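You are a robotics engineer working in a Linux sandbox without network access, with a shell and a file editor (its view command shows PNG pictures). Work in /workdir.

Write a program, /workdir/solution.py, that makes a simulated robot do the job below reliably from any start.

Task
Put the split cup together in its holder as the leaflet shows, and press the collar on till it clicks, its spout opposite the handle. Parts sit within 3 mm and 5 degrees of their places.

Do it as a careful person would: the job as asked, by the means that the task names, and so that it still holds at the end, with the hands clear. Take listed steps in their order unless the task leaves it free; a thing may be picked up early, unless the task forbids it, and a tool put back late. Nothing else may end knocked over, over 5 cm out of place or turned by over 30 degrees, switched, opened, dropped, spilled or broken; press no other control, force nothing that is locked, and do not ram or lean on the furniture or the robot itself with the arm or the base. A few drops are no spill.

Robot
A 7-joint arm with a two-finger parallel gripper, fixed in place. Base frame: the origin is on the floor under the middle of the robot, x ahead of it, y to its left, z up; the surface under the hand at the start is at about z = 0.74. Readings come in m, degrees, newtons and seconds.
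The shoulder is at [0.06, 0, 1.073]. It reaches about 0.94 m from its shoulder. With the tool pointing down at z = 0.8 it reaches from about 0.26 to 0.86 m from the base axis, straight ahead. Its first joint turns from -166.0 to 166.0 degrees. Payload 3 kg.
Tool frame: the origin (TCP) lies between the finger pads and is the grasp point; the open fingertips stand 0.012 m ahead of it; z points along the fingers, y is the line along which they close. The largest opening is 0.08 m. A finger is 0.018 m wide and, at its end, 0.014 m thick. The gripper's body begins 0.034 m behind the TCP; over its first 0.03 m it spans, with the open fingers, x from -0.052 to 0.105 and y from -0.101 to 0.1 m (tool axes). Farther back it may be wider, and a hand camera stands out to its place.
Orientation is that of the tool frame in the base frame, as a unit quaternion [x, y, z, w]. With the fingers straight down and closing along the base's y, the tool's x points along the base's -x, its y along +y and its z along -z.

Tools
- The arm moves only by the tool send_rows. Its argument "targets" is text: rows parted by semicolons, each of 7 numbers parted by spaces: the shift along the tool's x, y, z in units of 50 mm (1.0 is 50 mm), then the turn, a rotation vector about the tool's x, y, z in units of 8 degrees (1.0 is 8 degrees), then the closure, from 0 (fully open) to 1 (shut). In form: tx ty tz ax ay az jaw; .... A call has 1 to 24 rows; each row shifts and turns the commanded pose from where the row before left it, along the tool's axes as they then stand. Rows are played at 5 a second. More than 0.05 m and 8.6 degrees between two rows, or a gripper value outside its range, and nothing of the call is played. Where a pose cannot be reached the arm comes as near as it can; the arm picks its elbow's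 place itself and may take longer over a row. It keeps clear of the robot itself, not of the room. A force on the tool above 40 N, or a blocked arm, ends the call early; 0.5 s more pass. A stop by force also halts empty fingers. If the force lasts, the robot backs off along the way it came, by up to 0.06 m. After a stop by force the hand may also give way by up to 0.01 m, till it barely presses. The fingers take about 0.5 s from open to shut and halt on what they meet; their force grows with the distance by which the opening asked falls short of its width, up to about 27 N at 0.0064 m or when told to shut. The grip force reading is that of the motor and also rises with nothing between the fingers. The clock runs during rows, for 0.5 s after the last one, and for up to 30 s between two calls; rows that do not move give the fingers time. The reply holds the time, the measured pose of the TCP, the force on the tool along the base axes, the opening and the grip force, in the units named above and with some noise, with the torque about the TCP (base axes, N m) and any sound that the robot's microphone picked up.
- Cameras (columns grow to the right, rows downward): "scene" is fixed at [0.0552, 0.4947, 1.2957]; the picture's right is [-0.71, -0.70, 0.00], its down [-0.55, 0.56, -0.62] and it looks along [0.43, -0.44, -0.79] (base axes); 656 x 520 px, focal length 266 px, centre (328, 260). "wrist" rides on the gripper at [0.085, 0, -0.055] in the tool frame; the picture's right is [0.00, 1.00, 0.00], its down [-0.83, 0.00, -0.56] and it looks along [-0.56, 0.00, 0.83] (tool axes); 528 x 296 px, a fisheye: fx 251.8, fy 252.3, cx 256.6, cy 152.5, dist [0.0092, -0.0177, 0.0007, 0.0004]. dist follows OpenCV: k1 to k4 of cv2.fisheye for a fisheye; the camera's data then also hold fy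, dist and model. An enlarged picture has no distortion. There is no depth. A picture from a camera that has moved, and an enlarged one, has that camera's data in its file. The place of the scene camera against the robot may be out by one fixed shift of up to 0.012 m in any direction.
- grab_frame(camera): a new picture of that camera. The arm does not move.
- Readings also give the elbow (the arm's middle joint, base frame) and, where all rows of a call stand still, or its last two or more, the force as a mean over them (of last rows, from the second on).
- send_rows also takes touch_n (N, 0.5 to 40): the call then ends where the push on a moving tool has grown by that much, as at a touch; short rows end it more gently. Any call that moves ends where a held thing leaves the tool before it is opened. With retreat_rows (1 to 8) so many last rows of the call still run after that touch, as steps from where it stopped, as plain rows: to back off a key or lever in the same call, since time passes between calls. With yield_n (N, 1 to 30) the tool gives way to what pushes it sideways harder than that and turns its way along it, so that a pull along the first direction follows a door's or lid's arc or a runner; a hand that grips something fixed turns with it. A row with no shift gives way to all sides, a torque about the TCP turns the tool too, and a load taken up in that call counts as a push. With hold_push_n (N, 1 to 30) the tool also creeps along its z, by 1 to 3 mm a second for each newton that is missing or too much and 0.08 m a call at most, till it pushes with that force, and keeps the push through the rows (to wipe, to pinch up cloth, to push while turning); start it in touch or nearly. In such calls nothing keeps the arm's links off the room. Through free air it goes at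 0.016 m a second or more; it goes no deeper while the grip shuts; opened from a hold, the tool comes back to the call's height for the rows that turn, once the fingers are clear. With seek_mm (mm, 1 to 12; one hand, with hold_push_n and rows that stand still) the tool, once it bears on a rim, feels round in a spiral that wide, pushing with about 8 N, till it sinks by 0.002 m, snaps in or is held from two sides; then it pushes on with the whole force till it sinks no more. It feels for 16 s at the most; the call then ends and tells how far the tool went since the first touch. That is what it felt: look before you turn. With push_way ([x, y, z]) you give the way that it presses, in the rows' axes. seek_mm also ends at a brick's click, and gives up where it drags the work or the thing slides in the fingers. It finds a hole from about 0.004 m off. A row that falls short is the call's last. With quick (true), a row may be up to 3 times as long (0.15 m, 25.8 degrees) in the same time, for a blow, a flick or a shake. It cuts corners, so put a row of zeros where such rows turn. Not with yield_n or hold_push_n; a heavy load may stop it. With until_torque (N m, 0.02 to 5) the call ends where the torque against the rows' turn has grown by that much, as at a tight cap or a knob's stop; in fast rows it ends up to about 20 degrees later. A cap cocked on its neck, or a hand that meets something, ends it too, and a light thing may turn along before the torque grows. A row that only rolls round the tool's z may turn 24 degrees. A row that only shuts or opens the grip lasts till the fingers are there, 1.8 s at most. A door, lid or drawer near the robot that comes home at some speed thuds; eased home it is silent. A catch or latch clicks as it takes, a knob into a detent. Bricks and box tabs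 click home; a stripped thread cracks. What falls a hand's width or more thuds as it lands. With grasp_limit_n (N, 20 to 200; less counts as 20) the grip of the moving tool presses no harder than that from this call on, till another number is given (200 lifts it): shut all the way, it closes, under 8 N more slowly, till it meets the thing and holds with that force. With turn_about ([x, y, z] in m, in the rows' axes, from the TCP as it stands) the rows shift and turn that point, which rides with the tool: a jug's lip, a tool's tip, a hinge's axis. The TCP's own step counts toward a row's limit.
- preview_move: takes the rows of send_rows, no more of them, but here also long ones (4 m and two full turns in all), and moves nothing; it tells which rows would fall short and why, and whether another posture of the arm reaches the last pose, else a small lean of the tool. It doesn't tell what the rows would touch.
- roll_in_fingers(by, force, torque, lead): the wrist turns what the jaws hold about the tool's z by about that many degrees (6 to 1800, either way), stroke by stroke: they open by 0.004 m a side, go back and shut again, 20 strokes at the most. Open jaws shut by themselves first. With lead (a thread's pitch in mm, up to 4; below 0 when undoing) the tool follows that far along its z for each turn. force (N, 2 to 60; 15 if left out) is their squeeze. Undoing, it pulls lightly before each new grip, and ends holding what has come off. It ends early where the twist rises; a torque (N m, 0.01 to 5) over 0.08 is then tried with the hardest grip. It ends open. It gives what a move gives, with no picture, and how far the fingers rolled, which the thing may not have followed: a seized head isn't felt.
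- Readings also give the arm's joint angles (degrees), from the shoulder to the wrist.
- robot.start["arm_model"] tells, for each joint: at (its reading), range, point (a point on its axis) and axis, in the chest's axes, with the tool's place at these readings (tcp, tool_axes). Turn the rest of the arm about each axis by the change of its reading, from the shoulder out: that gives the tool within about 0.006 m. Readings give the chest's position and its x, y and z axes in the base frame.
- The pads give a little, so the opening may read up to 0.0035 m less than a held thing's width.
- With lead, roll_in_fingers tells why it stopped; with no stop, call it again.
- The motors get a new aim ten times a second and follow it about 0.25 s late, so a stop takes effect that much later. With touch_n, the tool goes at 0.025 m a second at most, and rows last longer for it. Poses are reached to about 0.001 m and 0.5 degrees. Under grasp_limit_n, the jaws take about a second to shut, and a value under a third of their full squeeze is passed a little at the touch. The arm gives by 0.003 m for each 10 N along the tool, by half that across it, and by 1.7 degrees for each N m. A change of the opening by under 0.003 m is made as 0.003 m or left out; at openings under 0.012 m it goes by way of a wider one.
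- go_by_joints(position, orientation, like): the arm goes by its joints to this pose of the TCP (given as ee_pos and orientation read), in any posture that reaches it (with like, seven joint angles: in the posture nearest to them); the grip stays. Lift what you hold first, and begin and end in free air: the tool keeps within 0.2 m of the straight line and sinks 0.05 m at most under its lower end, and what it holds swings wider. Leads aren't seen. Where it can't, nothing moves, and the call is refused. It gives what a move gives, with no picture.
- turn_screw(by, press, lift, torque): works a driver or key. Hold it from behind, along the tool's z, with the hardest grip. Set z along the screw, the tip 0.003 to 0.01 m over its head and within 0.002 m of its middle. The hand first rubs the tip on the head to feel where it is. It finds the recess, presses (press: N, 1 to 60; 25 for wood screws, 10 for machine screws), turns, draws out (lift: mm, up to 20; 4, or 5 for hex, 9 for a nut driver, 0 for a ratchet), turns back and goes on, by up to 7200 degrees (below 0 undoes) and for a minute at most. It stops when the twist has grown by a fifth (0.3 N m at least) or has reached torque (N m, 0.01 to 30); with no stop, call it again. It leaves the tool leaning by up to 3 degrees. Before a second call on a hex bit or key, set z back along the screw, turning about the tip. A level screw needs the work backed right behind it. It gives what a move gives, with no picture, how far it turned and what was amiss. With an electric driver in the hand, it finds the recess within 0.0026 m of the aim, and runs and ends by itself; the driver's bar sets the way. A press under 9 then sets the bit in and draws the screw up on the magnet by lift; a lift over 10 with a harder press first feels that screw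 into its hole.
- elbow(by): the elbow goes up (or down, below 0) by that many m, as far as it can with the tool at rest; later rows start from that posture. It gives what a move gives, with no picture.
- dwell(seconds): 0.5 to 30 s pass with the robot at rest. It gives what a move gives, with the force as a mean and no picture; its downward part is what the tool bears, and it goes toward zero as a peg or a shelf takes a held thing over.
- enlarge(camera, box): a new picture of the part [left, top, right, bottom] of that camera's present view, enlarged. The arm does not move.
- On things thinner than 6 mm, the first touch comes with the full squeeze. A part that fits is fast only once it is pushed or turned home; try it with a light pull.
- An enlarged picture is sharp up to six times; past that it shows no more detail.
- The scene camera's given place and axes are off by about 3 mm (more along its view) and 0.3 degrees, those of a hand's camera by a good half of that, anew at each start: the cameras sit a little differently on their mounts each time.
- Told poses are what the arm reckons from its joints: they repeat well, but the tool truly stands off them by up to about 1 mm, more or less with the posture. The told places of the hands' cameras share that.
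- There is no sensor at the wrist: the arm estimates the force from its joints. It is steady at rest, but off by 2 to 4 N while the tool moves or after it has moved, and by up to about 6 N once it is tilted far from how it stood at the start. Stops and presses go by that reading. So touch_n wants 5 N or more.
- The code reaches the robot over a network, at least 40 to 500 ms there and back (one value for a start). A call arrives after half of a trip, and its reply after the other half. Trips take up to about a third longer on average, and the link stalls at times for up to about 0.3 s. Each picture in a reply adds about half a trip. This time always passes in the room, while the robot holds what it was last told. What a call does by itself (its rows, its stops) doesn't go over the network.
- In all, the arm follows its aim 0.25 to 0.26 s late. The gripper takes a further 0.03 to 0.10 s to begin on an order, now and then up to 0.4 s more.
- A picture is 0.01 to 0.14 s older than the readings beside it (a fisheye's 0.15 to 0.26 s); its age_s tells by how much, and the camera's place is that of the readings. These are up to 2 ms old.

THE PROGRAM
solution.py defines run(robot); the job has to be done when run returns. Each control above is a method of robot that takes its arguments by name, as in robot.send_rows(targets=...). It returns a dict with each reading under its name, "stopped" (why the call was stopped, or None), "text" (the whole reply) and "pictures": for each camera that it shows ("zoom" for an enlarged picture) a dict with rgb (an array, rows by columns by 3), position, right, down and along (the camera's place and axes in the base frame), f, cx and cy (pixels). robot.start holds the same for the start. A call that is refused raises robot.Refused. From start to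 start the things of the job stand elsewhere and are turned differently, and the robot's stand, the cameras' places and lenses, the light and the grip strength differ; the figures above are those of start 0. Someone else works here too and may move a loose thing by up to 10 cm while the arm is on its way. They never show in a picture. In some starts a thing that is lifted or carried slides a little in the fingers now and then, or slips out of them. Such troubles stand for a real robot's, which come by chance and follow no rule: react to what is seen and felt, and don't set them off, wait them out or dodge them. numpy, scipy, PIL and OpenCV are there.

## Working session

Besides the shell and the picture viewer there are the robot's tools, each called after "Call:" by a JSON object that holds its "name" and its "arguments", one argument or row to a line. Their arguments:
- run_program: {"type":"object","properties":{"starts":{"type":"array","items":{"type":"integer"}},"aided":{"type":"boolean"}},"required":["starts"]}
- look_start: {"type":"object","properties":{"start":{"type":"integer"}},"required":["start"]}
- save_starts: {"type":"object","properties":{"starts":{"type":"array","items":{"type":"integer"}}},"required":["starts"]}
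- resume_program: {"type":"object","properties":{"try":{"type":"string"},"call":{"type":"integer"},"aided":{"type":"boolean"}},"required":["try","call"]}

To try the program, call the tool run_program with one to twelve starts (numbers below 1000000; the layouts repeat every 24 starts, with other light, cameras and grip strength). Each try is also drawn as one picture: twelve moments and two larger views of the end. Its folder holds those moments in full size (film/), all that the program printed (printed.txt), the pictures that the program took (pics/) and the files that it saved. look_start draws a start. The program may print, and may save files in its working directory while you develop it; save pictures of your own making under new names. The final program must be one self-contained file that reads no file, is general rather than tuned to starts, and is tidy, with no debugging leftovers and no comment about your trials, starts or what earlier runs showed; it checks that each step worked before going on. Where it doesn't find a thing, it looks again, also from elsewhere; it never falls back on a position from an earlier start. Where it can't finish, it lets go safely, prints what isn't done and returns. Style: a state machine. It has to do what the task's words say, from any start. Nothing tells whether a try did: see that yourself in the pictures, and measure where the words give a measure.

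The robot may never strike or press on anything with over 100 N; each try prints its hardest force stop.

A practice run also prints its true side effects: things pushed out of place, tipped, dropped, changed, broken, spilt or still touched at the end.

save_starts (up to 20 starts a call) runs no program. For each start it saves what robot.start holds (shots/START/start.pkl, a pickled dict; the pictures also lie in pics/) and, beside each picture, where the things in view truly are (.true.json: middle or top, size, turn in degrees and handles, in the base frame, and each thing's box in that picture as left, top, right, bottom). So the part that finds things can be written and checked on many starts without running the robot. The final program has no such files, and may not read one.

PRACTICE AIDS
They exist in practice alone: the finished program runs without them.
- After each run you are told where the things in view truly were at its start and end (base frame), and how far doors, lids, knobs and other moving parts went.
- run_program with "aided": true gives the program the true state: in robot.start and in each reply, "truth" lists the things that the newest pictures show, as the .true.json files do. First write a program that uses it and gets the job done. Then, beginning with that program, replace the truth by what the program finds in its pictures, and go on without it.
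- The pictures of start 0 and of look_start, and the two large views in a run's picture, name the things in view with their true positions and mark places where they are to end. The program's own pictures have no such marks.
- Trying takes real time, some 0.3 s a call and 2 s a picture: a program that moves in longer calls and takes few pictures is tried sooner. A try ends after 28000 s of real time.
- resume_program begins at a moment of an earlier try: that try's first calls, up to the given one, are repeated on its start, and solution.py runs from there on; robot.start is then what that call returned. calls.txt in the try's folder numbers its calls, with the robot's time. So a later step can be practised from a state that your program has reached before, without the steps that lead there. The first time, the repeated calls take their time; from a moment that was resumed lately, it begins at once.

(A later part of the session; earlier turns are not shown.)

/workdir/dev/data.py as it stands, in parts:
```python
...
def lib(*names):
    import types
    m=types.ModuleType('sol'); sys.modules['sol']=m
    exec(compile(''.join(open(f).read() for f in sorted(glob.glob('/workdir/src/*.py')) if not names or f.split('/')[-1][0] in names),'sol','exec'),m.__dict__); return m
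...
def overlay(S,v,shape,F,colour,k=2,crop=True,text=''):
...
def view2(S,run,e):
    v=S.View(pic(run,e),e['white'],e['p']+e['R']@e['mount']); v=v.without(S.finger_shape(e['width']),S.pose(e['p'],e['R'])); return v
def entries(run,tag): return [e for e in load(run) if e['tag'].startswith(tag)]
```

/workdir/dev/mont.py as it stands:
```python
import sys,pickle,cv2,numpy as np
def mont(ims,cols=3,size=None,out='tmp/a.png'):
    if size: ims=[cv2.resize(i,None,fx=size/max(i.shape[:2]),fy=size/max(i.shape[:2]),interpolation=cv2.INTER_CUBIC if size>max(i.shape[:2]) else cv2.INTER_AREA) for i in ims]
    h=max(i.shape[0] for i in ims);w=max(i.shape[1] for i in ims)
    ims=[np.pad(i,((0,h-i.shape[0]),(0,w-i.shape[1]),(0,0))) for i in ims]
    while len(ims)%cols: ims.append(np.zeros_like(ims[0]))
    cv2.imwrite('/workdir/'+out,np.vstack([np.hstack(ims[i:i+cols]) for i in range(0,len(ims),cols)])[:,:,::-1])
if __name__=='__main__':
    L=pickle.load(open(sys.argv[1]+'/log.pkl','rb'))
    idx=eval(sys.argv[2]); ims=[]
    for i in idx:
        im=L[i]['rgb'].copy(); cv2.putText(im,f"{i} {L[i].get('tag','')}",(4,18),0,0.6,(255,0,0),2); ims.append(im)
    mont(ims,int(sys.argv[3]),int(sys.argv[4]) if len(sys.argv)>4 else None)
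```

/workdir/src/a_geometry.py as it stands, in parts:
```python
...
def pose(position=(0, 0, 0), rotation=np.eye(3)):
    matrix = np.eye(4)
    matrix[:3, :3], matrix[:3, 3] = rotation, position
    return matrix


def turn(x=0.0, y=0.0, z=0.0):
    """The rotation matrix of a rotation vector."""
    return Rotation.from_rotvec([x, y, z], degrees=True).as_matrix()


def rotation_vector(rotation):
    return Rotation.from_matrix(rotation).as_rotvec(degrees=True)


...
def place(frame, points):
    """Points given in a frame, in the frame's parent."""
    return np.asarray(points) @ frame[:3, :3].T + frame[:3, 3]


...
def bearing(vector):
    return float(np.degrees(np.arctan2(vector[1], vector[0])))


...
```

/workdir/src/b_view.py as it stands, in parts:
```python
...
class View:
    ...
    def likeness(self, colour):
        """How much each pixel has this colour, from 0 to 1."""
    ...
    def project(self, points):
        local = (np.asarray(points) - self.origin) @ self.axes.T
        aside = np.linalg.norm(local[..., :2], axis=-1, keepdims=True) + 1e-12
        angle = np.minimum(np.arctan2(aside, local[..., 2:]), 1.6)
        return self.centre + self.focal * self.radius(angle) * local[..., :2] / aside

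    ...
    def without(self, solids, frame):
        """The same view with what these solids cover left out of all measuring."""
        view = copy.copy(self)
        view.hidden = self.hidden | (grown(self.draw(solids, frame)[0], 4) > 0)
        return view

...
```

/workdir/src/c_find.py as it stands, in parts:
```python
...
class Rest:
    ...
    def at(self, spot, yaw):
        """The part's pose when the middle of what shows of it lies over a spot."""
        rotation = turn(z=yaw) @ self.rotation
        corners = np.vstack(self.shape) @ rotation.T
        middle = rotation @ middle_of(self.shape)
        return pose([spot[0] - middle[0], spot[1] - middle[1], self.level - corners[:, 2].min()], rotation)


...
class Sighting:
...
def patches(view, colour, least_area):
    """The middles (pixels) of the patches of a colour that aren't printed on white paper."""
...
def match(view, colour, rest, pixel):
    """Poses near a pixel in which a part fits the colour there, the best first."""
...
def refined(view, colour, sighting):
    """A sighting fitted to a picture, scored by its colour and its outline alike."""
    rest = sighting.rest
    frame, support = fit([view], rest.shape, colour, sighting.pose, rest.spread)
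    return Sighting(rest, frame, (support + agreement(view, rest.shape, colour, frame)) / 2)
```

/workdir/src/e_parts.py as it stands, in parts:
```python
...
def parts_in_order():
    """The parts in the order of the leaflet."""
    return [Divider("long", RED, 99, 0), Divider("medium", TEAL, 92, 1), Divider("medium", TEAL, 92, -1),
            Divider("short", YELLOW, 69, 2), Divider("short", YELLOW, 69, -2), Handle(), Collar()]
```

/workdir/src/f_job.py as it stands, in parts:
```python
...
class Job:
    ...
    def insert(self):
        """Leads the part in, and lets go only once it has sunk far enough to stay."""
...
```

```bash
cd /workdir; cat src/d_arm.py src/e_parts.py; cat dev/tail.py dev/logs.py dev/data.py dev/drop.py dev/build.sh
```

```text
# ---------------------------------------------------------------- the arm

SHOULDER = np.array([0.06, 0.0, 1.073])
CAMERA_MOUNT = np.array([0.085, 0.0, -0.055])
FINGERS_DOWN = np.diag([-1.0, 1.0, -1.0])
EASY_YAWS = (-97, 178)
FULL_OPENING = 0.08
FINGERTIP = 0.012


def azimuth(point):
    return bearing(point - SHOULDER)


def downward(position, yaw):
    """The tool with its fingers straight down and its camera looking along a yaw."""
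    return pose(position, turn(z=yaw) @ FINGERS_DOWN)


def yaw_and_tilt(tool):
    """The tool's yaw, counted within the wrist's range, and its tilt as a rotation vector."""
    back = -tool[:3, 2]
    axis = np.cross(UP, back)
    tilt = axis / max(length(axis), 1e-9) * angle_between(UP, back)
    return wrap(bearing(-turn(*-tilt) @ tool[:3, 0]), azimuth(tool[:3, 3]) + 45), tilt


def awkwardness(tool):
    """By how much the tool's yaw lies outside the range that the wrist takes with ease."""
    yaw = yaw_and_tilt(tool)[0] - azimuth(tool[:3, 3])
    return abs(yaw - np.clip(yaw, *EASY_YAWS))


def spare_reach(tool):
    """How far the wrist stays short of the stretched arm's length."""
    flange = tool[:3, 3] - 0.2104 * tool[:3, 2] - SHOULDER
    along = flange @ tool[:3, 2]
    return 0.7193 - np.hypot(along, length(flange - along * tool[:3, 2]) - 0.088)


def within_reach(tool, pivot=None, stroke=0.0):
    """The tool, leaned outward about a pivot just so far that the arm reaches it and a stroke beyond."""
    pivot = tool[:3, 3] if pivot is None else pivot
    for lean in np.arange(0, 40, 0.25):
        leaned = turned_about(tool, turn(*heading(azimuth(pivot) - 90) * lean), pivot)
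        if spare_reach(advanced(leaned, stroke)) > 0.004:
            break
    return leaned


def advanced(tool, by):
    return shifted(tool, by * tool[:3, 2])


def at_height(tool, z):
    return shifted(tool, (z - tool[2, 3]) * UP)


def path_between(start, target, step):
    """Poses along a straight line, with the wrist turning the way that keeps it within its range."""
    ends = np.array([np.r_[tool[:3, 3], np.hstack(yaw_and_tilt(tool))] for tool in (start, target)])
    way = ends[1] - ends[0]
    count = int(max(length(way[:3]) / step, (abs(way[3]) + length(way[4:])) / 7)) + 1
    return [turned_about(downward(row[:3], row[3]), turn(*row[4:]), row[:3])
            for row in np.linspace(*ends, count + 1)[1:]]


class Mishap(Exception):
    """A move ended early: the arm was blocked or fell short, or what it held left the fingers."""


class Arm:
    """Moves the tool to poses of the base frame, and takes pictures with the wrist camera."""

    def __init__(self, robot):
        self.robot = robot
        self.read(robot.start)
        self.aim, self.opening, self.mount = self.tool, FULL_OPENING, CAMERA_MOUNT
        self.white = white_of(robot.start["pictures"]["wrist"])
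        self.first_view, self.first_tool = View(robot.start["pictures"]["wrist"], self.white), self.tool

    def read(self, reply):
        self.tool = pose(reply["ee_pos"], Rotation.from_quat(reply["orientation"]).as_matrix())
        self.width, self.heard = reply["width"], str(reply.get("heard", ""))

    def rows(self, poses):
        steps = [change_between(before, after) for before, after in zip([self.aim, *poses], poses)]
        rows = [[*step[:3] / 50, *step[3:] / 8, 1 - self.opening / FULL_OPENING] for step in steps]
        return "; ".join(" ".join(f"{x:.5f}" for x in row) for row in rows)

    def play(self, poses, touch=None):
        """Plays a row for each pose. Tells whether a touch of the given force ended them."""
        guard = {"touch_n": touch} if touch else {}
        for first in range(0, len(poses), 24):
            batch = poses[first:first + 24]
            reply = self.robot.send_rows(targets=self.rows(batch), **guard)
            self.read(reply)
            stopped = reply["stopped"] or ("fell short" if length(change_between(batch[-1], self.tool)) > 20 else "")
            self.aim = self.tool if stopped else batch[-1]
            if "as much as was asked" in stopped:
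                return True
            if stopped:
                raise Mishap(stopped)
        return False

    def go(self, target, step=0.03, touch=None, pressing=False):
        """Moves straight to a pose and stands still. Tells whether a touch ended the move."""
        target = within_reach(target)
        touched = self.play([*path_between(self.aim, target, step), target], touch)
        if not touched and not pressing:
            # Rows are steps from the last aim, so what is known of that aim is kept true to the readings.
            miss = change_between(self.aim, self.tool)
            self.aim = moved(self.aim, miss * (0.4 if length(miss[:3]) < 1.5 else 1))
        return touched

    def can_go(self, target):
        return "fall short" not in self.robot.preview_move(targets=self.rows([target]))["text"]

    def raise_elbow(self):
        """Takes the posture in which the arm stands in one upright plane, if there is a way to it."""
        ahead = azimuth(self.tool[:3, 3])
        with suppress(self.robot.Refused):
            self.read(self.robot.go_by_joints(
                position=self.tool[:3, 3].tolist(), orientation=Rotation.from_matrix(self.tool[:3, :3]).as_quat().tolist(),
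                like=[ahead, -10, 0, 130, 0, 60, ahead - yaw_and_tilt(self.tool)[0]]))
            self.aim = self.tool

    def rise(self, z):
        if self.aim[2, 3] < z - 0.005:
            self.go(at_height(self.aim, z))

    def travel(self, target):
        """Goes to a pose by way of a height at which the hand is clear of the work."""
        self.rise(min(target[2, 3], RIM_Z + 0.08))
        self.go(target)

    def set_opening(self, opening):
        self.opening = opening
        self.play([self.aim] * 2)

    def picture(self, points=None, margin=0.0):
        """The wrist camera's whole picture, or the enlarged part of it that holds the points and a margin."""
        if points is None:
            return self.robot.grab_frame(camera="wrist")["pictures"]["wrist"]
        points = place(self.first_tool @ inverse(self.tool), points)
        pixels, border = self.first_view.project(points), margin * self.first_view.scale(points.mean(0))
        size = np.array(self.first_view.size[::-1])
        low = np.clip(pixels.min(0) - border, 0, size - 40)
        high = np.clip(pixels.max(0) + border, low + 40, size)
        return self.robot.enlarge(camera="wrist", box=[int(x) for x in (*low, *high)])["pictures"]["zoom"]

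    def look(self, solids=None, frame=None, margin=0.01):
        """A view of everything, or a close one of solids that stand at a pose."""
        picture = self.picture() if solids is None else self.picture(place(frame, np.vstack(solids)), margin)
        return View(picture, self.white, place(self.tool, self.mount)).without(finger_shape(self.width), self.tool)


# ---------------------------------------------------------------- the parts

MISSING, ENTERED, SEATED = "missing", "entered", "seated"


def squeezed(hold, grip):
    """A part's pose in the tool once the fingers have centred it and laid its faces flat to their own."""
    faces = hold @ grip
    twist = turn(*np.degrees(np.cross(faces[:3, 1], (0, 1, 0))))
    return shifted(turned_about(hold, twist, faces[:3, 3]), np.array([0, -faces[1, 3], 0]))


class Part:
    """A part of the cup. Its seat is a pose in the cup's frame; grips are tool poses in its own frame."""
    name: str
    colour: tuple
    shape: list
    held_shape: list        # what shows of it in its colour between the fingers
    rests: list
    least_area: float       # of its patch in a picture
    seat: np.ndarray
    grips: list             # with what speaks against each
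    thickness: float        # where it is gripped
    opening: float          # of the fingers around it
    height: float
    least_overlap: float    # with the fingers, for it to be carried on
    mouth: np.ndarray       # the point of it that enters first
    travel: float           # from entering to its seat
    least_depth: float      # before it may be let go
    play: float             # with which it enters
    grip_spread: tuple      # of its pose: as it is gripped,
    held_spread: tuple      # as it is carried,
    slid_spread: tuple      # and after sliding in the fingers
    alike = (0,)            # turns that leave it the same

    def sight(self, view, expected=None):
        """The best sighting of the part in a picture, or None; of two alike, the one near where it is expected."""
        def merit(sighting):
            return sighting.score - (0 if expected is None else 2 * min(length(sighting.middle - expected), 0.06))

        def best_from(seeds):
            rough = [s for seed in seeds for rest in self.rests for s in match(view, self.colour, rest, seed)[:3]]
            return [refined(view, self.colour, s) for s in sorted(rough, key=merit)[-6:] if s.score > 0.2]

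        found = best_from(patches(view, self.colour, self.least_area))
        again = [max(found, key=merit).middle] if found else []
        found += best_from(view.project(point) for point in again + ([] if expected is None else [expected]))
        best = max(found, key=merit, default=None)
        if best and expected is not None:
            # From close above all of it shows, even what stands in a slot.
            closer = [Sighting(replace(best.rest, shape=shape), spun(best.pose, yaw), 0)
                      for shape in (self.shape, self.held_shape) for yaw in self.alike]
            best = max((refined(view, self.colour, s) for s in closer), key=merit)
        return best

    def deepest(self, hold):
        """How far the part is led in while it is held."""
        return self.travel + 2 * MM

    def settled(self, hold, grip):
        """A measured hold, put right where the fingers fix it better than a picture does."""
        return hold

    def overlap(self, hold):
        """How far the fingers reach down the part."""
        return self.height - place(inverse(hold), (0, 0, FINGERTIP))[2]

    def seating(self, view, cup):
        """What a picture of the cup tells: the part is missing, has entered, or is plainly in its seat."""
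        raise NotImplementedError


class Divider(Part):
    thickness, opening, height, least_overlap = 3 * MM, 12 * MM, 58 * MM, 8 * MM
    mouth, travel, least_depth, play = np.zeros(3), 58 * MM, 8 * MM, 0.6 * MM
    least_area, alike = 1.2e-4, (0, 180)
    grips = [(downward((0, 0, 40 * MM), 180), 0), (downward((0, 0, 48 * MM), 180), 1)]
    grip_spread, held_spread, slid_spread = (2, 1, .05, 2, .1, 1), (.05, 1, .5, 1, .05, 1), (.05, 1, 5, 1, .05, 1)

    def __init__(self, kind, colour, size, slot):
        self.name, self.colour, self.shape = f"{kind} divider", colour, divider_shape(size)
        self.seat = pose((0, slot * 17 * MM, -58 * MM))
        self.top = box((-size / 2, size / 2), (-1.5, 1.5), (58,))
        self.held_shape = [self.top, box((size / 2,), (-1.5, 1.5), (3, 58))]
        above_block = [box((-size / 2, size / 2), (-1.5, 1.5), (16, 58))]
        self.rests = [Rest("upright", above_block, np.eye(3), TABLE_Z + 22 * MM, range(0, 180, 3),
                           (5, 5, 0.1, 0.3, 0.1, 8))]

    def deepest(self, hold):
        return self.height - self.overlap(hold) - 2 * MM

    def settled(self, hold, grip):
        return squeezed(hold, grip)

    def seating(self, view, cup):
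        millimetre = view.scale(cup[:3, 3]) * MM
        for rise in range(0, 50, 2):
            frame = shifted(cup @ self.seat, rise * MM * UP)
            top, higher = (view.draw([self.top], shifted(frame, by * MM * UP))[0] for by in (0, 4))
            outside = grown(view.draw(self.shape, frame)[0], round(1.5 * millimetre)) == 0
            beside, above = (view.share(self.colour, mask * outside) for mask in (grown(top, round(5 * millimetre)), higher))
            if view.share(self.colour, top) > 0.25 and beside < 0.12 and above < 0.35:
                return ENTERED if rise else SEATED
        return MISSING


class Handle(Part):
    name, colour, least_area = "handle", PURPLE, 3e-4
    shape = held_shape = HANDLE_SHAPE
    rests = [Rest("upright", shape, np.eye(3), TABLE_Z)]
    seat = pose((77.15 * MM, 0, -41.5 * MM))
    thickness, opening, height, least_overlap = 13.6 * MM, 32 * MM, 32 * MM, 7 * MM
    mouth, travel, least_depth, play = np.array([-21.25 * MM, 0, 0]), 33 * MM, 8 * MM, 0.3 * MM
    grips = [(downward((1 * MM, 0, z * MM), yaw), (z - 20) / 10 + (180 - yaw) / 500)
             for z in (20, 28, 36) for yaw in (180, 0)]
    grip_spread, held_spread, slid_spread = (2, .5, .05, 1, .1, 1), (.1, .3, .2, .3, .1, .3), (.5, .5, 5, 1, 1, 1)

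    def seating(self, view, cup):
        guesses = [shifted(cup @ self.seat, rise * MM * UP) for rise in (0, 10, 20)]
        support = best_fit(view, self.shape[2:], self.colour, guesses, (.5, 2, 5, 1, 1, 2))[1]
        return ENTERED if support > 0.5 else MISSING


class Collar(Part):
    name, colour, least_area = "collar", PURPLE, 1e-3
    shape = held_shape = COLLAR_SHAPE
    rests = [Rest("upright", shape, np.eye(3), TABLE_Z)]
    seat = pose((0, 0, -7.5 * MM))
    thickness, opening, height, least_overlap = 3 * MM, 16 * MM, 23.7 * MM, 7.5 * MM
    mouth, travel, least_depth, play = np.zeros(3), 7.5 * MM, 4 * MM, 0.4 * MM
    grips = [(downward((55.25 * heading(angle) + 24 * UP) * MM, angle + side), 0)
             for angle in range(-140, 141, 10) for side in (90, -90)]
    grip_spread, held_spread, slid_spread = (2, 2, .5, 2, 2, 2), (1, 1, 1, 1.5, 1.5, 1.5), (2, 2, 5, 3, 3, 2)

    def seating(self, view, cup):
        seat = cup @ self.seat
        found, support = fit([view], self.shape, self.colour, seat, (1, 1, 2, 2, 2, 3))
        miss = change_between(seat, found)
        return ENTERED if support > 0.6 and length(miss[:3]) < 3 and length(miss[3:]) < 4 else MISSING


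def parts_in_order():
    """The parts in the order of the leaflet."""
    return [Divider("long", RED, 99, 0), Divider("medium", TEAL, 92, 1), Divider("medium", TEAL, 92, -1),
            Divider("short", YELLOW, 69, 2), Divider("short", YELLOW, 69, -2), Handle(), Collar()]


# ======== dev logging (not part of the final program)
import io as _io, contextlib as _cl, pickle as _pk, traceback as _tb
_LOG=[]; _ST=dict(state='',job=None,t=0,truth=None,n=0)
np.set_printoptions(precision=2,suppress=True,linewidth=200)
def _r(x,k=2): return np.round(np.asarray(x,float),k).tolist()
class _Robot:
    def __init__(s,r): s.r=r; s.start=r.start; s.Refused=r.Refused
    def __getattr__(s,name):
        def call(**k):
            try: rep=getattr(s.r,name)(**k)
            except s.Refused as e: print('   REFUSED',name,e); raise
            _ST['n']+=1; _ST['t']=rep.get('time',_ST['t']); _ST['rep']=rep if 'ee_pos' in rep else _ST.get('rep')
            if rep.get('heard'): print('   HEARD',rep['heard'],rep.get('contact_force'))
            if rep.get('stopped') and 'as much as was asked' not in rep['stopped']: print('   STOP',rep['stopped'],rep['ee_pos'],rep['contact_force'])
            if name in('grab_frame','enlarge'):
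                j=_ST['job']; a=j.arm; _ST['truth']=rep.get('truth')
                _LOG.append(dict(n=_ST['n'],cam=k['camera'] if name=='grab_frame' else 'zoom',tag=_ST['state'],p=a.tool[:3,3].copy(),R=a.tool[:3,:3].copy(),width=a.width,truth=rep.get('truth'),time=_ST['t'],mount=a.mount.copy(),white=a.white.copy(),cup=j.cup,hold=j.hold))
            return rep
        return call
def _wrap_state(name):
    f=getattr(Job,name)
    def g(self):
        _ST['state']=name+' '+(self.part.name if self.todo else ''); print('%s #%d t%.0f'%(_ST['state'],_ST['n'],_ST['t']))
        r=f(self)
        if name in('gauge','inspect') and self.cup is not None: print('   cup',_r(self.cup[:2,3]*1000,1),_r(bearing(self.cup[:3,0])),'mount',_r((self.arm.mount-CAMERA_MOUNT)*1000,1))
        if name in('find','approach') and self.sighting: print('   sight',self.sighting.rest.name,_r(self.sighting.middle*1000,0),_r(bearing(self.sighting.pose[:3,0]),0),_r(self.sighting.score))
        if name=='approach' and self.plan: print('   grip',_r(self.plan.grip[:3,3]*1000,0),_r(bearing(-self.plan.grip[:3,0]),0),'lean',_r(angle_between(-UP,self.plan.tool[:3,2]),1))
        if name in('grasp','lift','align') and self.hold is not None: print('   hold',_r(change_between(inverse(self.plan.grip),self.hold),1),'w',self.arm.width,'sup',_r(_ST.get('sup',0)),'ov',_r(self.part.overlap(self.hold)*1000,1))
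        return r
    g.__name__=name; setattr(Job,name,g)
for _n in 'get_ready survey gauge inspect find approach grasp lift put_back align insert push_home press recover give_up finish right_up'.split():
    if hasattr(Job,_n): _wrap_state(_n)
_fit=fit
def fit(*a,**k):
    r=_fit(*a,**k)
    if a[2] is not None: _ST.setdefault('sups',[]).append(r[1]); _ST['sup']=max(_ST['sups'])
    return r
_look=Arm.look
def _look2(self,*a,**k):
    _ST['sups']=[]; return _look(self,*a,**k)
Arm.look=_look2
_go=Arm.go
def _go2(self,target,*a,**k):
    r=_go(self,target,*a,**k); j=_ST['job']; d=change_between(within_reach(target),self.tool)
    if _ST['state'].startswith('insert') and j.hold is not None and k.get('touch'):
        m=place(inverse(j.cup@j.part.seat)@self.tool@j.hold,j.part.mouth)-j.part.mouth-j.part.travel*UP
        print('   mouth',_r(m*1000,1),'touch' if r else '',_r(change_between(j.cup@j.part.seat,self.tool@j.hold)[3:],1))
    elif r: print('   touch',_r(d[:3],1),_ST['rep']['contact_force'])
    elif not k.get('pressing') and length(d[:3])>3: print('   OFF',_r(d,1),_ST['rep']['joint angles'])
    return r
Arm.go=_go2
def run(robot):
    b=_io.StringIO()
    try:
        with _cl.redirect_stdout(b):
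            _ST['job']=j=Job(_Robot(robot)); j.run(); print('END t%.0f calls %d'%(_ST['t'],_ST['n']))
    except Exception: b.write(_tb.format_exc())
    finally: open('out.txt','w').write(b.getvalue()); _pk.dump(_LOG,open('log.pkl','wb')); print(*b.getvalue().splitlines()[-2:])
import sys,pickle,json,glob,cv2,numpy as np
sys.path.insert(0,'/workdir/dev')
from mont import mont
def pic(run,e):
    f=f"{run}/pics/{e['n']:03d}_{e['cam']}"
    c=json.load(open(f+'.json'))
    for k in ('position','right','down','along','dist'):
        if k in c: c[k]=np.array(c[k])
    c['rgb']=cv2.imread(f+'.png')[:,:,::-1].copy()
    return c
def load(run):
    L=pickle.load(open(run+'/log.pkl','rb'))
    files=sorted(glob.glob(run+'/pics/*.png'),key=lambda f:int(f.split('/')[-1].split('_')[0]))
    files=[f for f in files if not f.split('/')[-1].startswith('000')]
    if len(files)==len(L):
        for e,f in zip(L,files): e['n']=int(f.split('/')[-1].split('_')[0])
    else: print('count mismatch',run,len(files),len(L))
    return L
if __name__=='__main__':
    ims=[]
    for spec in sys.argv[3:]:
        run,tags=spec.split(':'); L=load(run)
        for tag in tags.split(','):
            k=0
            if '#' in tag: tag,k=tag.split('#'); k=int(k)
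            e=[e for e in L if e['tag'].startswith(tag)][k]
            im=pic(run,e)['rgb']; cv2.putText(im,f"{run[-7:]} {e['tag']}",(4,18),0,0.6,(255,0,0),2); ims.append(im)
    mont(ims,int(sys.argv[1]),int(sys.argv[2]))
import sys,glob,numpy as np,cv2
sys.path.insert(0,'/workdir/dev')
from logs import load,pic
from mont import mont
ns={}
def lib(*names):
    import types
    m=types.ModuleType('sol'); sys.modules['sol']=m
    exec(compile(''.join(open(f).read() for f in sorted(glob.glob('/workdir/src/*.py')) if not names or f.split('/')[-1][0] in names),'sol','exec'),m.__dict__); return m
RUNS=sorted(glob.glob('/workdir/runs/011_start[23]')+glob.glob('/workdir/runs/012_*')+glob.glob('/workdir/runs/014_*')+glob.glob('/workdir/runs/015_*'),key=lambda r:int(r.split('start')[-1]))
def tpose(S,t):
    n=t['name']; R=S.turn(z=t['yaw']); c=np.array(t['centre'],float)
    if 'cup body' in n: c=c-0.0045*R[:,0]; c[2]=0.808
    elif 'collar' in n: c=c+0.0042*R[:,0]; c[2]-=0.012
    elif 'handle' in n: c[2]-=0.016
    elif 'divider' in n: c[2]-=0.029
    return S.pose(c,R)
def tfind(e,name,near=None):
    L=[t for t in e['truth'] or [] if name in t['name']]
    if near is not None: L.sort(key=lambda t:np.linalg.norm(np.array(t['centre'])-near))
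    return L
import pickle
def getview(S,run,e,cal=True):
    off,W=pickle.load(open('/workdir/tmp/cal.pkl','rb'))[run]
    v=S.View(pic(run,e),W,e['p']+e['R']@(off+[.085,0,-.055])); v=v.without(S.finger_shape(e['width']),S.pose(e['p'],e['R'])); return v
def overlay(S,v,shape,F,colour,k=2,crop=True,text=''):
    im=cv2.resize(np.clip(v.rgb,0,255).astype(np.uint8),None,fx=k,fy=k,interpolation=cv2.INTER_CUBIC)
    p,n=v.outline(shape,F); uv=v.project(S.place(F,p))
    if len(p)==0: return im
    o,c=v.edges(uv,n,colour,4)
    for u,oo,cc in zip(uv,o,c):
        cv2.circle(im,tuple(int(x*16) for x in (u+.5)*k-.5),20,(0,255,0) if cc>.15 and abs(oo)<.75 else (255,255,0) if cc>.15 and abs(oo)<1.5 else (255,0,0),-1,cv2.LINE_AA,4)
    if crop:
        lo=np.maximum(uv.min(0)-20,0).astype(int)*k; hi=(uv.max(0)+20).astype(int)*k; im=im[lo[1]:hi[1],lo[0]:hi[0]].copy()
    cv2.putText(im,text,(4,20),0,.7,(255,0,0),2)
    return im
def rel(S,A,B):
    D=np.linalg.inv(A)@B; return np.r_[D[:3,3]*1000,S.rotation_vector(D[:3,:3])]
np.set_printoptions(precision=2,suppress=True,linewidth=200)
def view2(S,run,e):
    v=S.View(pic(run,e),e['white'],e['p']+e['R']@e['mount']); v=v.without(S.finger_shape(e['width']),S.pose(e['p'],e['R'])); return v
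def entries(run,tag): return [e for e in load(run) if e['tag'].startswith(tag)]
# practice harness: lets one part go in mid-carry. DROP=(names, stop afterwards)
_rows=Arm.rows; _D={}
def _rows2(self,poses):
    t=_rows(self,poses); j=_ST['job']
    if 'rng' not in _D:
        _D['rng']=g=np.random.default_rng(int(abs(self.first_tool[:3,3]).sum()*1e4)); _D['k']=DROP[0][g.integers(len(DROP[0]))]; _D['f']=g.uniform(*DROP[2])
    if _ST['state'].startswith('align') and 7-len(j.todo)==_D['k'] and 'done' not in _D and len(poses)>3:
        R=[r.split() for r in t.split('; ')]; k=int(_D['f']*len(R)); _D['done']=1
        for r in R[k:]: r[6]='%.3f'%(1-(j.part.thickness+.004)/.08)
        t='; '.join(' '.join(r) for r in R); print('   OFF DROP',j.part.name,k,len(R))
    return t
Arm.rows=_rows2
if DROP[1]:
    _find=Job.find
    def _find2(self):
        if 'done' not in _D: return _find(self)
        _ST['state']='dropped'
        for b,l in [(0,.17),(0,-.17),(0,0)]: self.overlook(self.cup[:3,3],b,l); self.arm.look()
        self.arm.look([box((-220,220),(-170,170),(-68,))],pose(self.cup[:3,3],turn(z=azimuth(self.cup[:3,3])+90)))
    Job.find=_find2
#!/bin/sh
# dev/build.sh [final]
cd /workdir; cat src/*.py > solution.py
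[ "$1" = final ] || cat dev/tail.py >> solution.py
python3 -c "import solution" && rm -rf __pycache__; wc -l solution.py
```

```bash
cd /workdir; python3 dev/logs.py 3 640 "runs/035_start20:find short#0,approach short#0,approach short#1,approach short#2,approach short#3,find short#4"; ls runs/035_start20; tail -30 runs/035_start20/printed.txt
```

```text
calls.txt
film
film.png
log.pkl
out.txt
pics
printed.txt
solution.py
Not done: short divider, short divider, handle, collar END t212 calls 121
```

View /workdir/tmp/a.png

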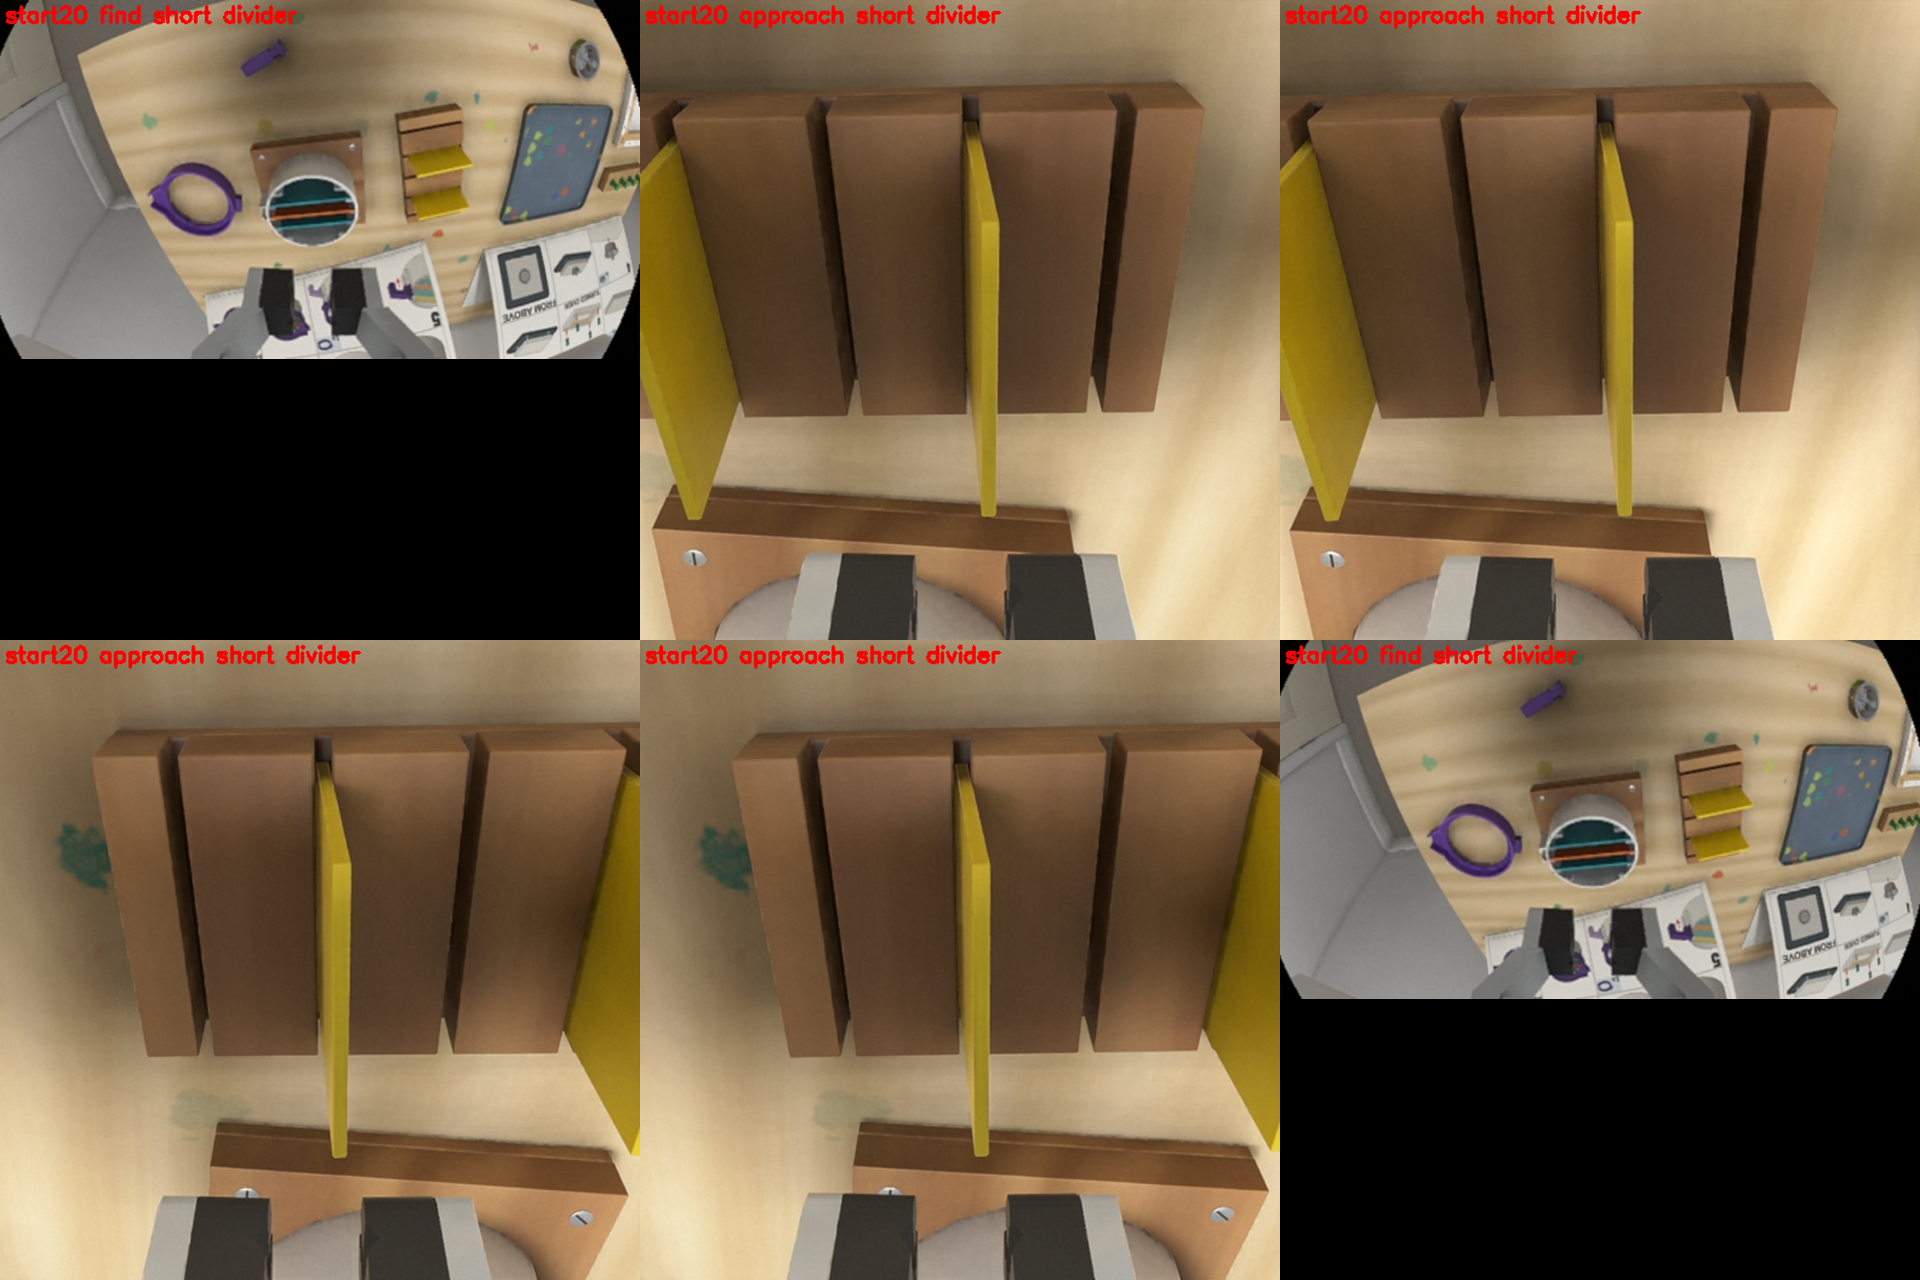

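```bash
cd /workdir; cat > tmp/d20.py <<'E'
import sys; sys.path.insert(0,'dev')
from data import *
S=lib()
run='runs/035_start20'
part=S.parts_in_order()[3]
ims=[]
for e,exp in zip(entries(run,'approach short')[::2],[(-5,709,783),(2,646,783)]):
    v=view2(S,run,e).without(S.CUP_BODY,e['cup']); exp=np.array(exp)/1000
    print('white',e['white'])
    seeds=list(S.patches(v,part.colour,part.least_area))+[v.project(exp)]
    for seed in seeds:
        ms=S.match(v,part.colour,part.rests[0],seed)[:3]
        for s in ms:
            r=S.refined(v,part.colour,s)
            print(np.round(seed),s.middle*1000,round(S.bearing(s.pose[:3,0])),round(s.score,2),'->',r.middle*1000,round(S.bearing(r.pose[:3,0])),round(r.score,2))
    ims.append(np.dstack([v.likeness(part.colour)*255]*3).astype(np.uint8))
    ims.append(np.clip(v.rgb,0,255).astype(np.uint8))
mont(ims,4,480)
E
python3 tmp/d20.py
```

```text
white [1.02 1.01 0.98]
[282. 250.] [ -8.26 712.5  783.  ] 9 0.57 -> [ -7.21 712.87 783.  ] 8 0.46
[282. 250.] [ -2.26 714.44 783.  ] 6 0.54 -> [ -7.37 713.97 783.  ] 6 0.51
[282. 250.] [ 19.96 717.74 783.  ] 12 0.42 -> [ 19.88 716.57 783.  ] 10 0.38
[ 35. 273.] [ -0.35 649.84 783.  ] 6 0.88 -> [ -1.35 651.14 783.  ] 6 0.65
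[ 35. 273.] [ -0.66 649.88 783.  ] 9 0.88 -> [ -1.43 651.17 782.99] 6 0.65
[ 35. 273.] [  2.68 650.75 783.  ] 3 0.76 -> [ -1.44 651.14 782.99] 5 0.67
[265. 276.] [ -6.9  713.21 783.  ] 9 0.61 -> [ -7.38 713.97 783.  ] 6 0.51
[265. 276.] [ -5.77 714.37 783.  ] 6 0.48 -> [ -7.38 713.97 783.  ] 6 0.51
[265. 276.] [  8.69 715.7  783.  ] 3 0.45 -> [ -7.35 713.98 783.  ] 6 0.51
white [1.02 1.01 0.98]
[275. 252.] [ -1.1 648.9 783. ] 9 0.58 -> [ -0.26 649.68 783.  ] 7 0.43
[275. 252.] [  6.18 651.01 783.  ] 6 0.54 -> [  5.45 650.74 783.  ] 6 0.45
[275. 252.] [ 26.56 653.9  783.  ] 12 0.42 -> [ 26.11 652.52 783.  ] 10 0.43
[505. 273.] [ -7.77 709.   783.  ] 9 0.74 -> [ -7.12 711.14 783.  ] 8 0.65
[505. 273.] [ -7.87 710.01 783.  ] 6 0.74 -> [ -7.12 711.14 783.  ] 8 0.65
[505. 273.] [ -6.77 708.03 783.  ] 12 0.73 -> [ -7.13 711.13 783.  ] 8 0.66
[261. 278.] [  0.14 649.18 783.  ] 9 0.61 -> [ -0.27 649.7  783.  ] 7 0.45
[261. 278.] [  5.27 651.06 783.  ] 6 0.5 -> [ -0.32 650.14 783.  ] 6 0.5
[261. 278.] [ 14.77 651.6  783.  ] 3 0.45 -> [  5.55 650.75 783.  ] 6 0.46
```

View /workdir/tmp/a.png

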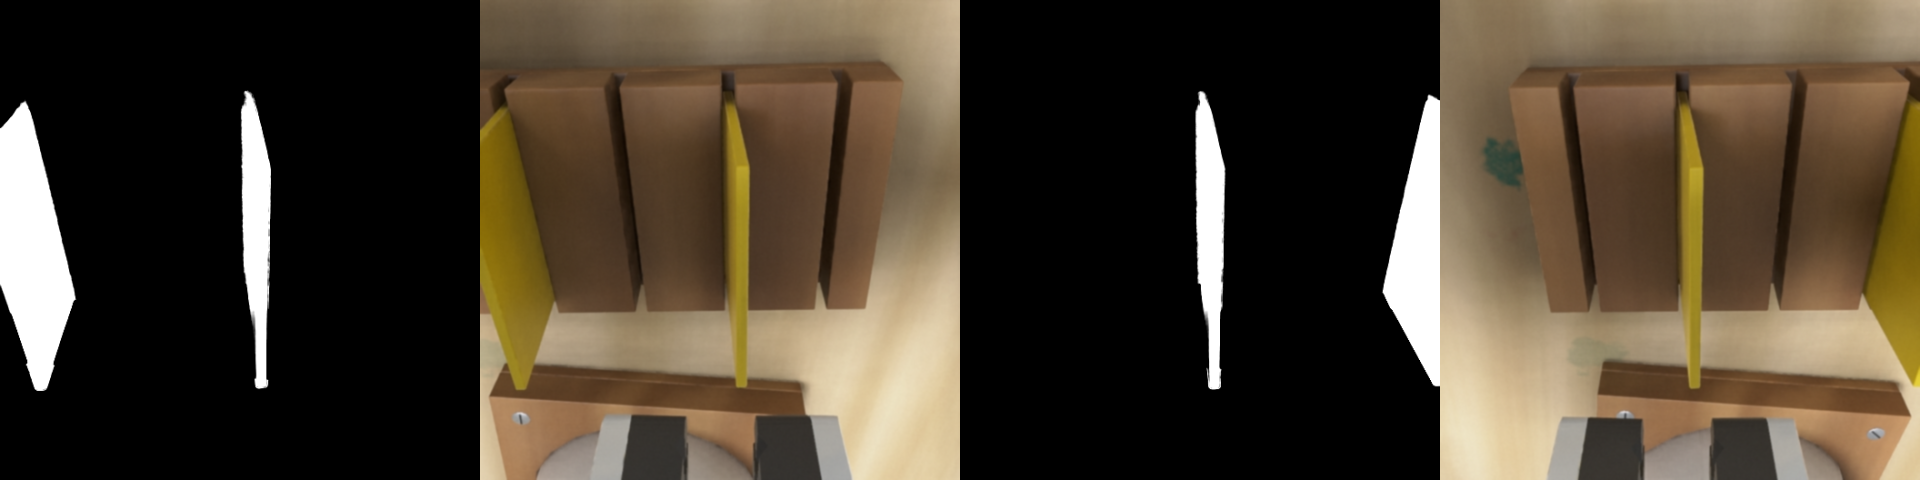

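```bash
cd /workdir; cat > tmp/d20b.py <<'E'
import sys; sys.path.insert(0,'dev')
from data import *
from dataclasses import replace
S=lib()
run='runs/035_start20'
part=S.parts_in_order()[3]
ims=[]
for e,exp in zip(entries(run,'approach short')[::2],[(-7,714,783),(0,650,783)]):
    v=view2(S,run,e).without(S.CUP_BODY,e['cup']); exp=np.array(exp)/1000
    for lean in (.3,1,2,4):
      for shape in (part.rests[0].shape,part.shape):
        r=replace(part.rests[0],shape=shape,spread=(5,5,.1,lean,.1,8))
        s=S.Sighting(r,part.rests[0].at(exp,6),0)
        q=S.refined(v,part.colour,s); q=S.refined(v,part.colour,q)
        print(lean,S.place(q.pose,(0,0,.04))*1000,S.rotation_vector(S.turn(z=-6)@q.pose[:3,:3]),round(q.score,2))
      if lean in(.3,4): ims.append(overlay(S,v,shape,q.pose,part.colour,2,False))
mont(ims,2,800)
E
python3 tmp/d20b.py; grep -h -A2 "^approach .*divider" runs/02[4-6]*/out.txt runs/03*/out.txt | grep sight | awk '{print $NF}' | sort -n | uniq -c | head -30
```

```text
0.3 [ -7.39 713.97 786.01] [ 0.03 -0.    0.13] 0.51
0.3 [ -7.34 713.92 786.  ] [-0.05  0.    0.11] 0.48
1 [ -7.09 712.91 785.93] [-3.42  0.03  0.19] 0.83
1 [ -7.07 713.16 785.93] [-2.65  0.01  0.3 ] 0.83
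2 [ -7.09 712.91 785.92] [-3.43  0.03  0.19] 0.83
2 [ -7.07 713.17 785.92] [-2.64  0.01  0.28] 0.83
4 [ -7.09 712.91 785.92] [-3.43  0.03  0.19] 0.83
4 [ -7.07 713.17 785.92] [-2.64  0.01  0.28] 0.83
0.3 [ -0.33 650.15 786.  ] [0.04 0.   0.21] 0.5
0.3 [ -0.32 650.14 786.  ] [0.01 0.   0.17] 0.48
1 [ -0.04 649.02 785.92] [-3.6   0.02  0.23] 0.83
1 [ -0.02 649.23 785.92] [-2.91  0.02  0.35] 0.81
2 [ -0.04 649.02 785.92] [-3.61  0.02  0.23] 0.83
2 [ -0.01 649.23 785.92] [-2.9   0.02  0.35] 0.81
4 [ -0.04 649.02 785.92] [-3.62  0.02  0.23] 0.83
4 [ -0.01 649.23 785.92] [-2.91  0.02  0.35] 0.8
      1 0.48
      2 0.55
      1 0.56
      1 0.59
      2 0.6
      1 0.62
      2 0.64
      1 0.65
      1 0.66
      2 0.67
      1 0.68
      5 0.69
      2 0.7
      2 0.71
      1 0.72
      4 0.73
      4 0.74
      8 0.75
      3 0.76
      9 0.77
      4 0.78
     12 0.79
     10 0.8
     12 0.81
      7 0.82
     22 0.83
     22 0.84
     30 0.85
     22 0.86
     33 0.87
```

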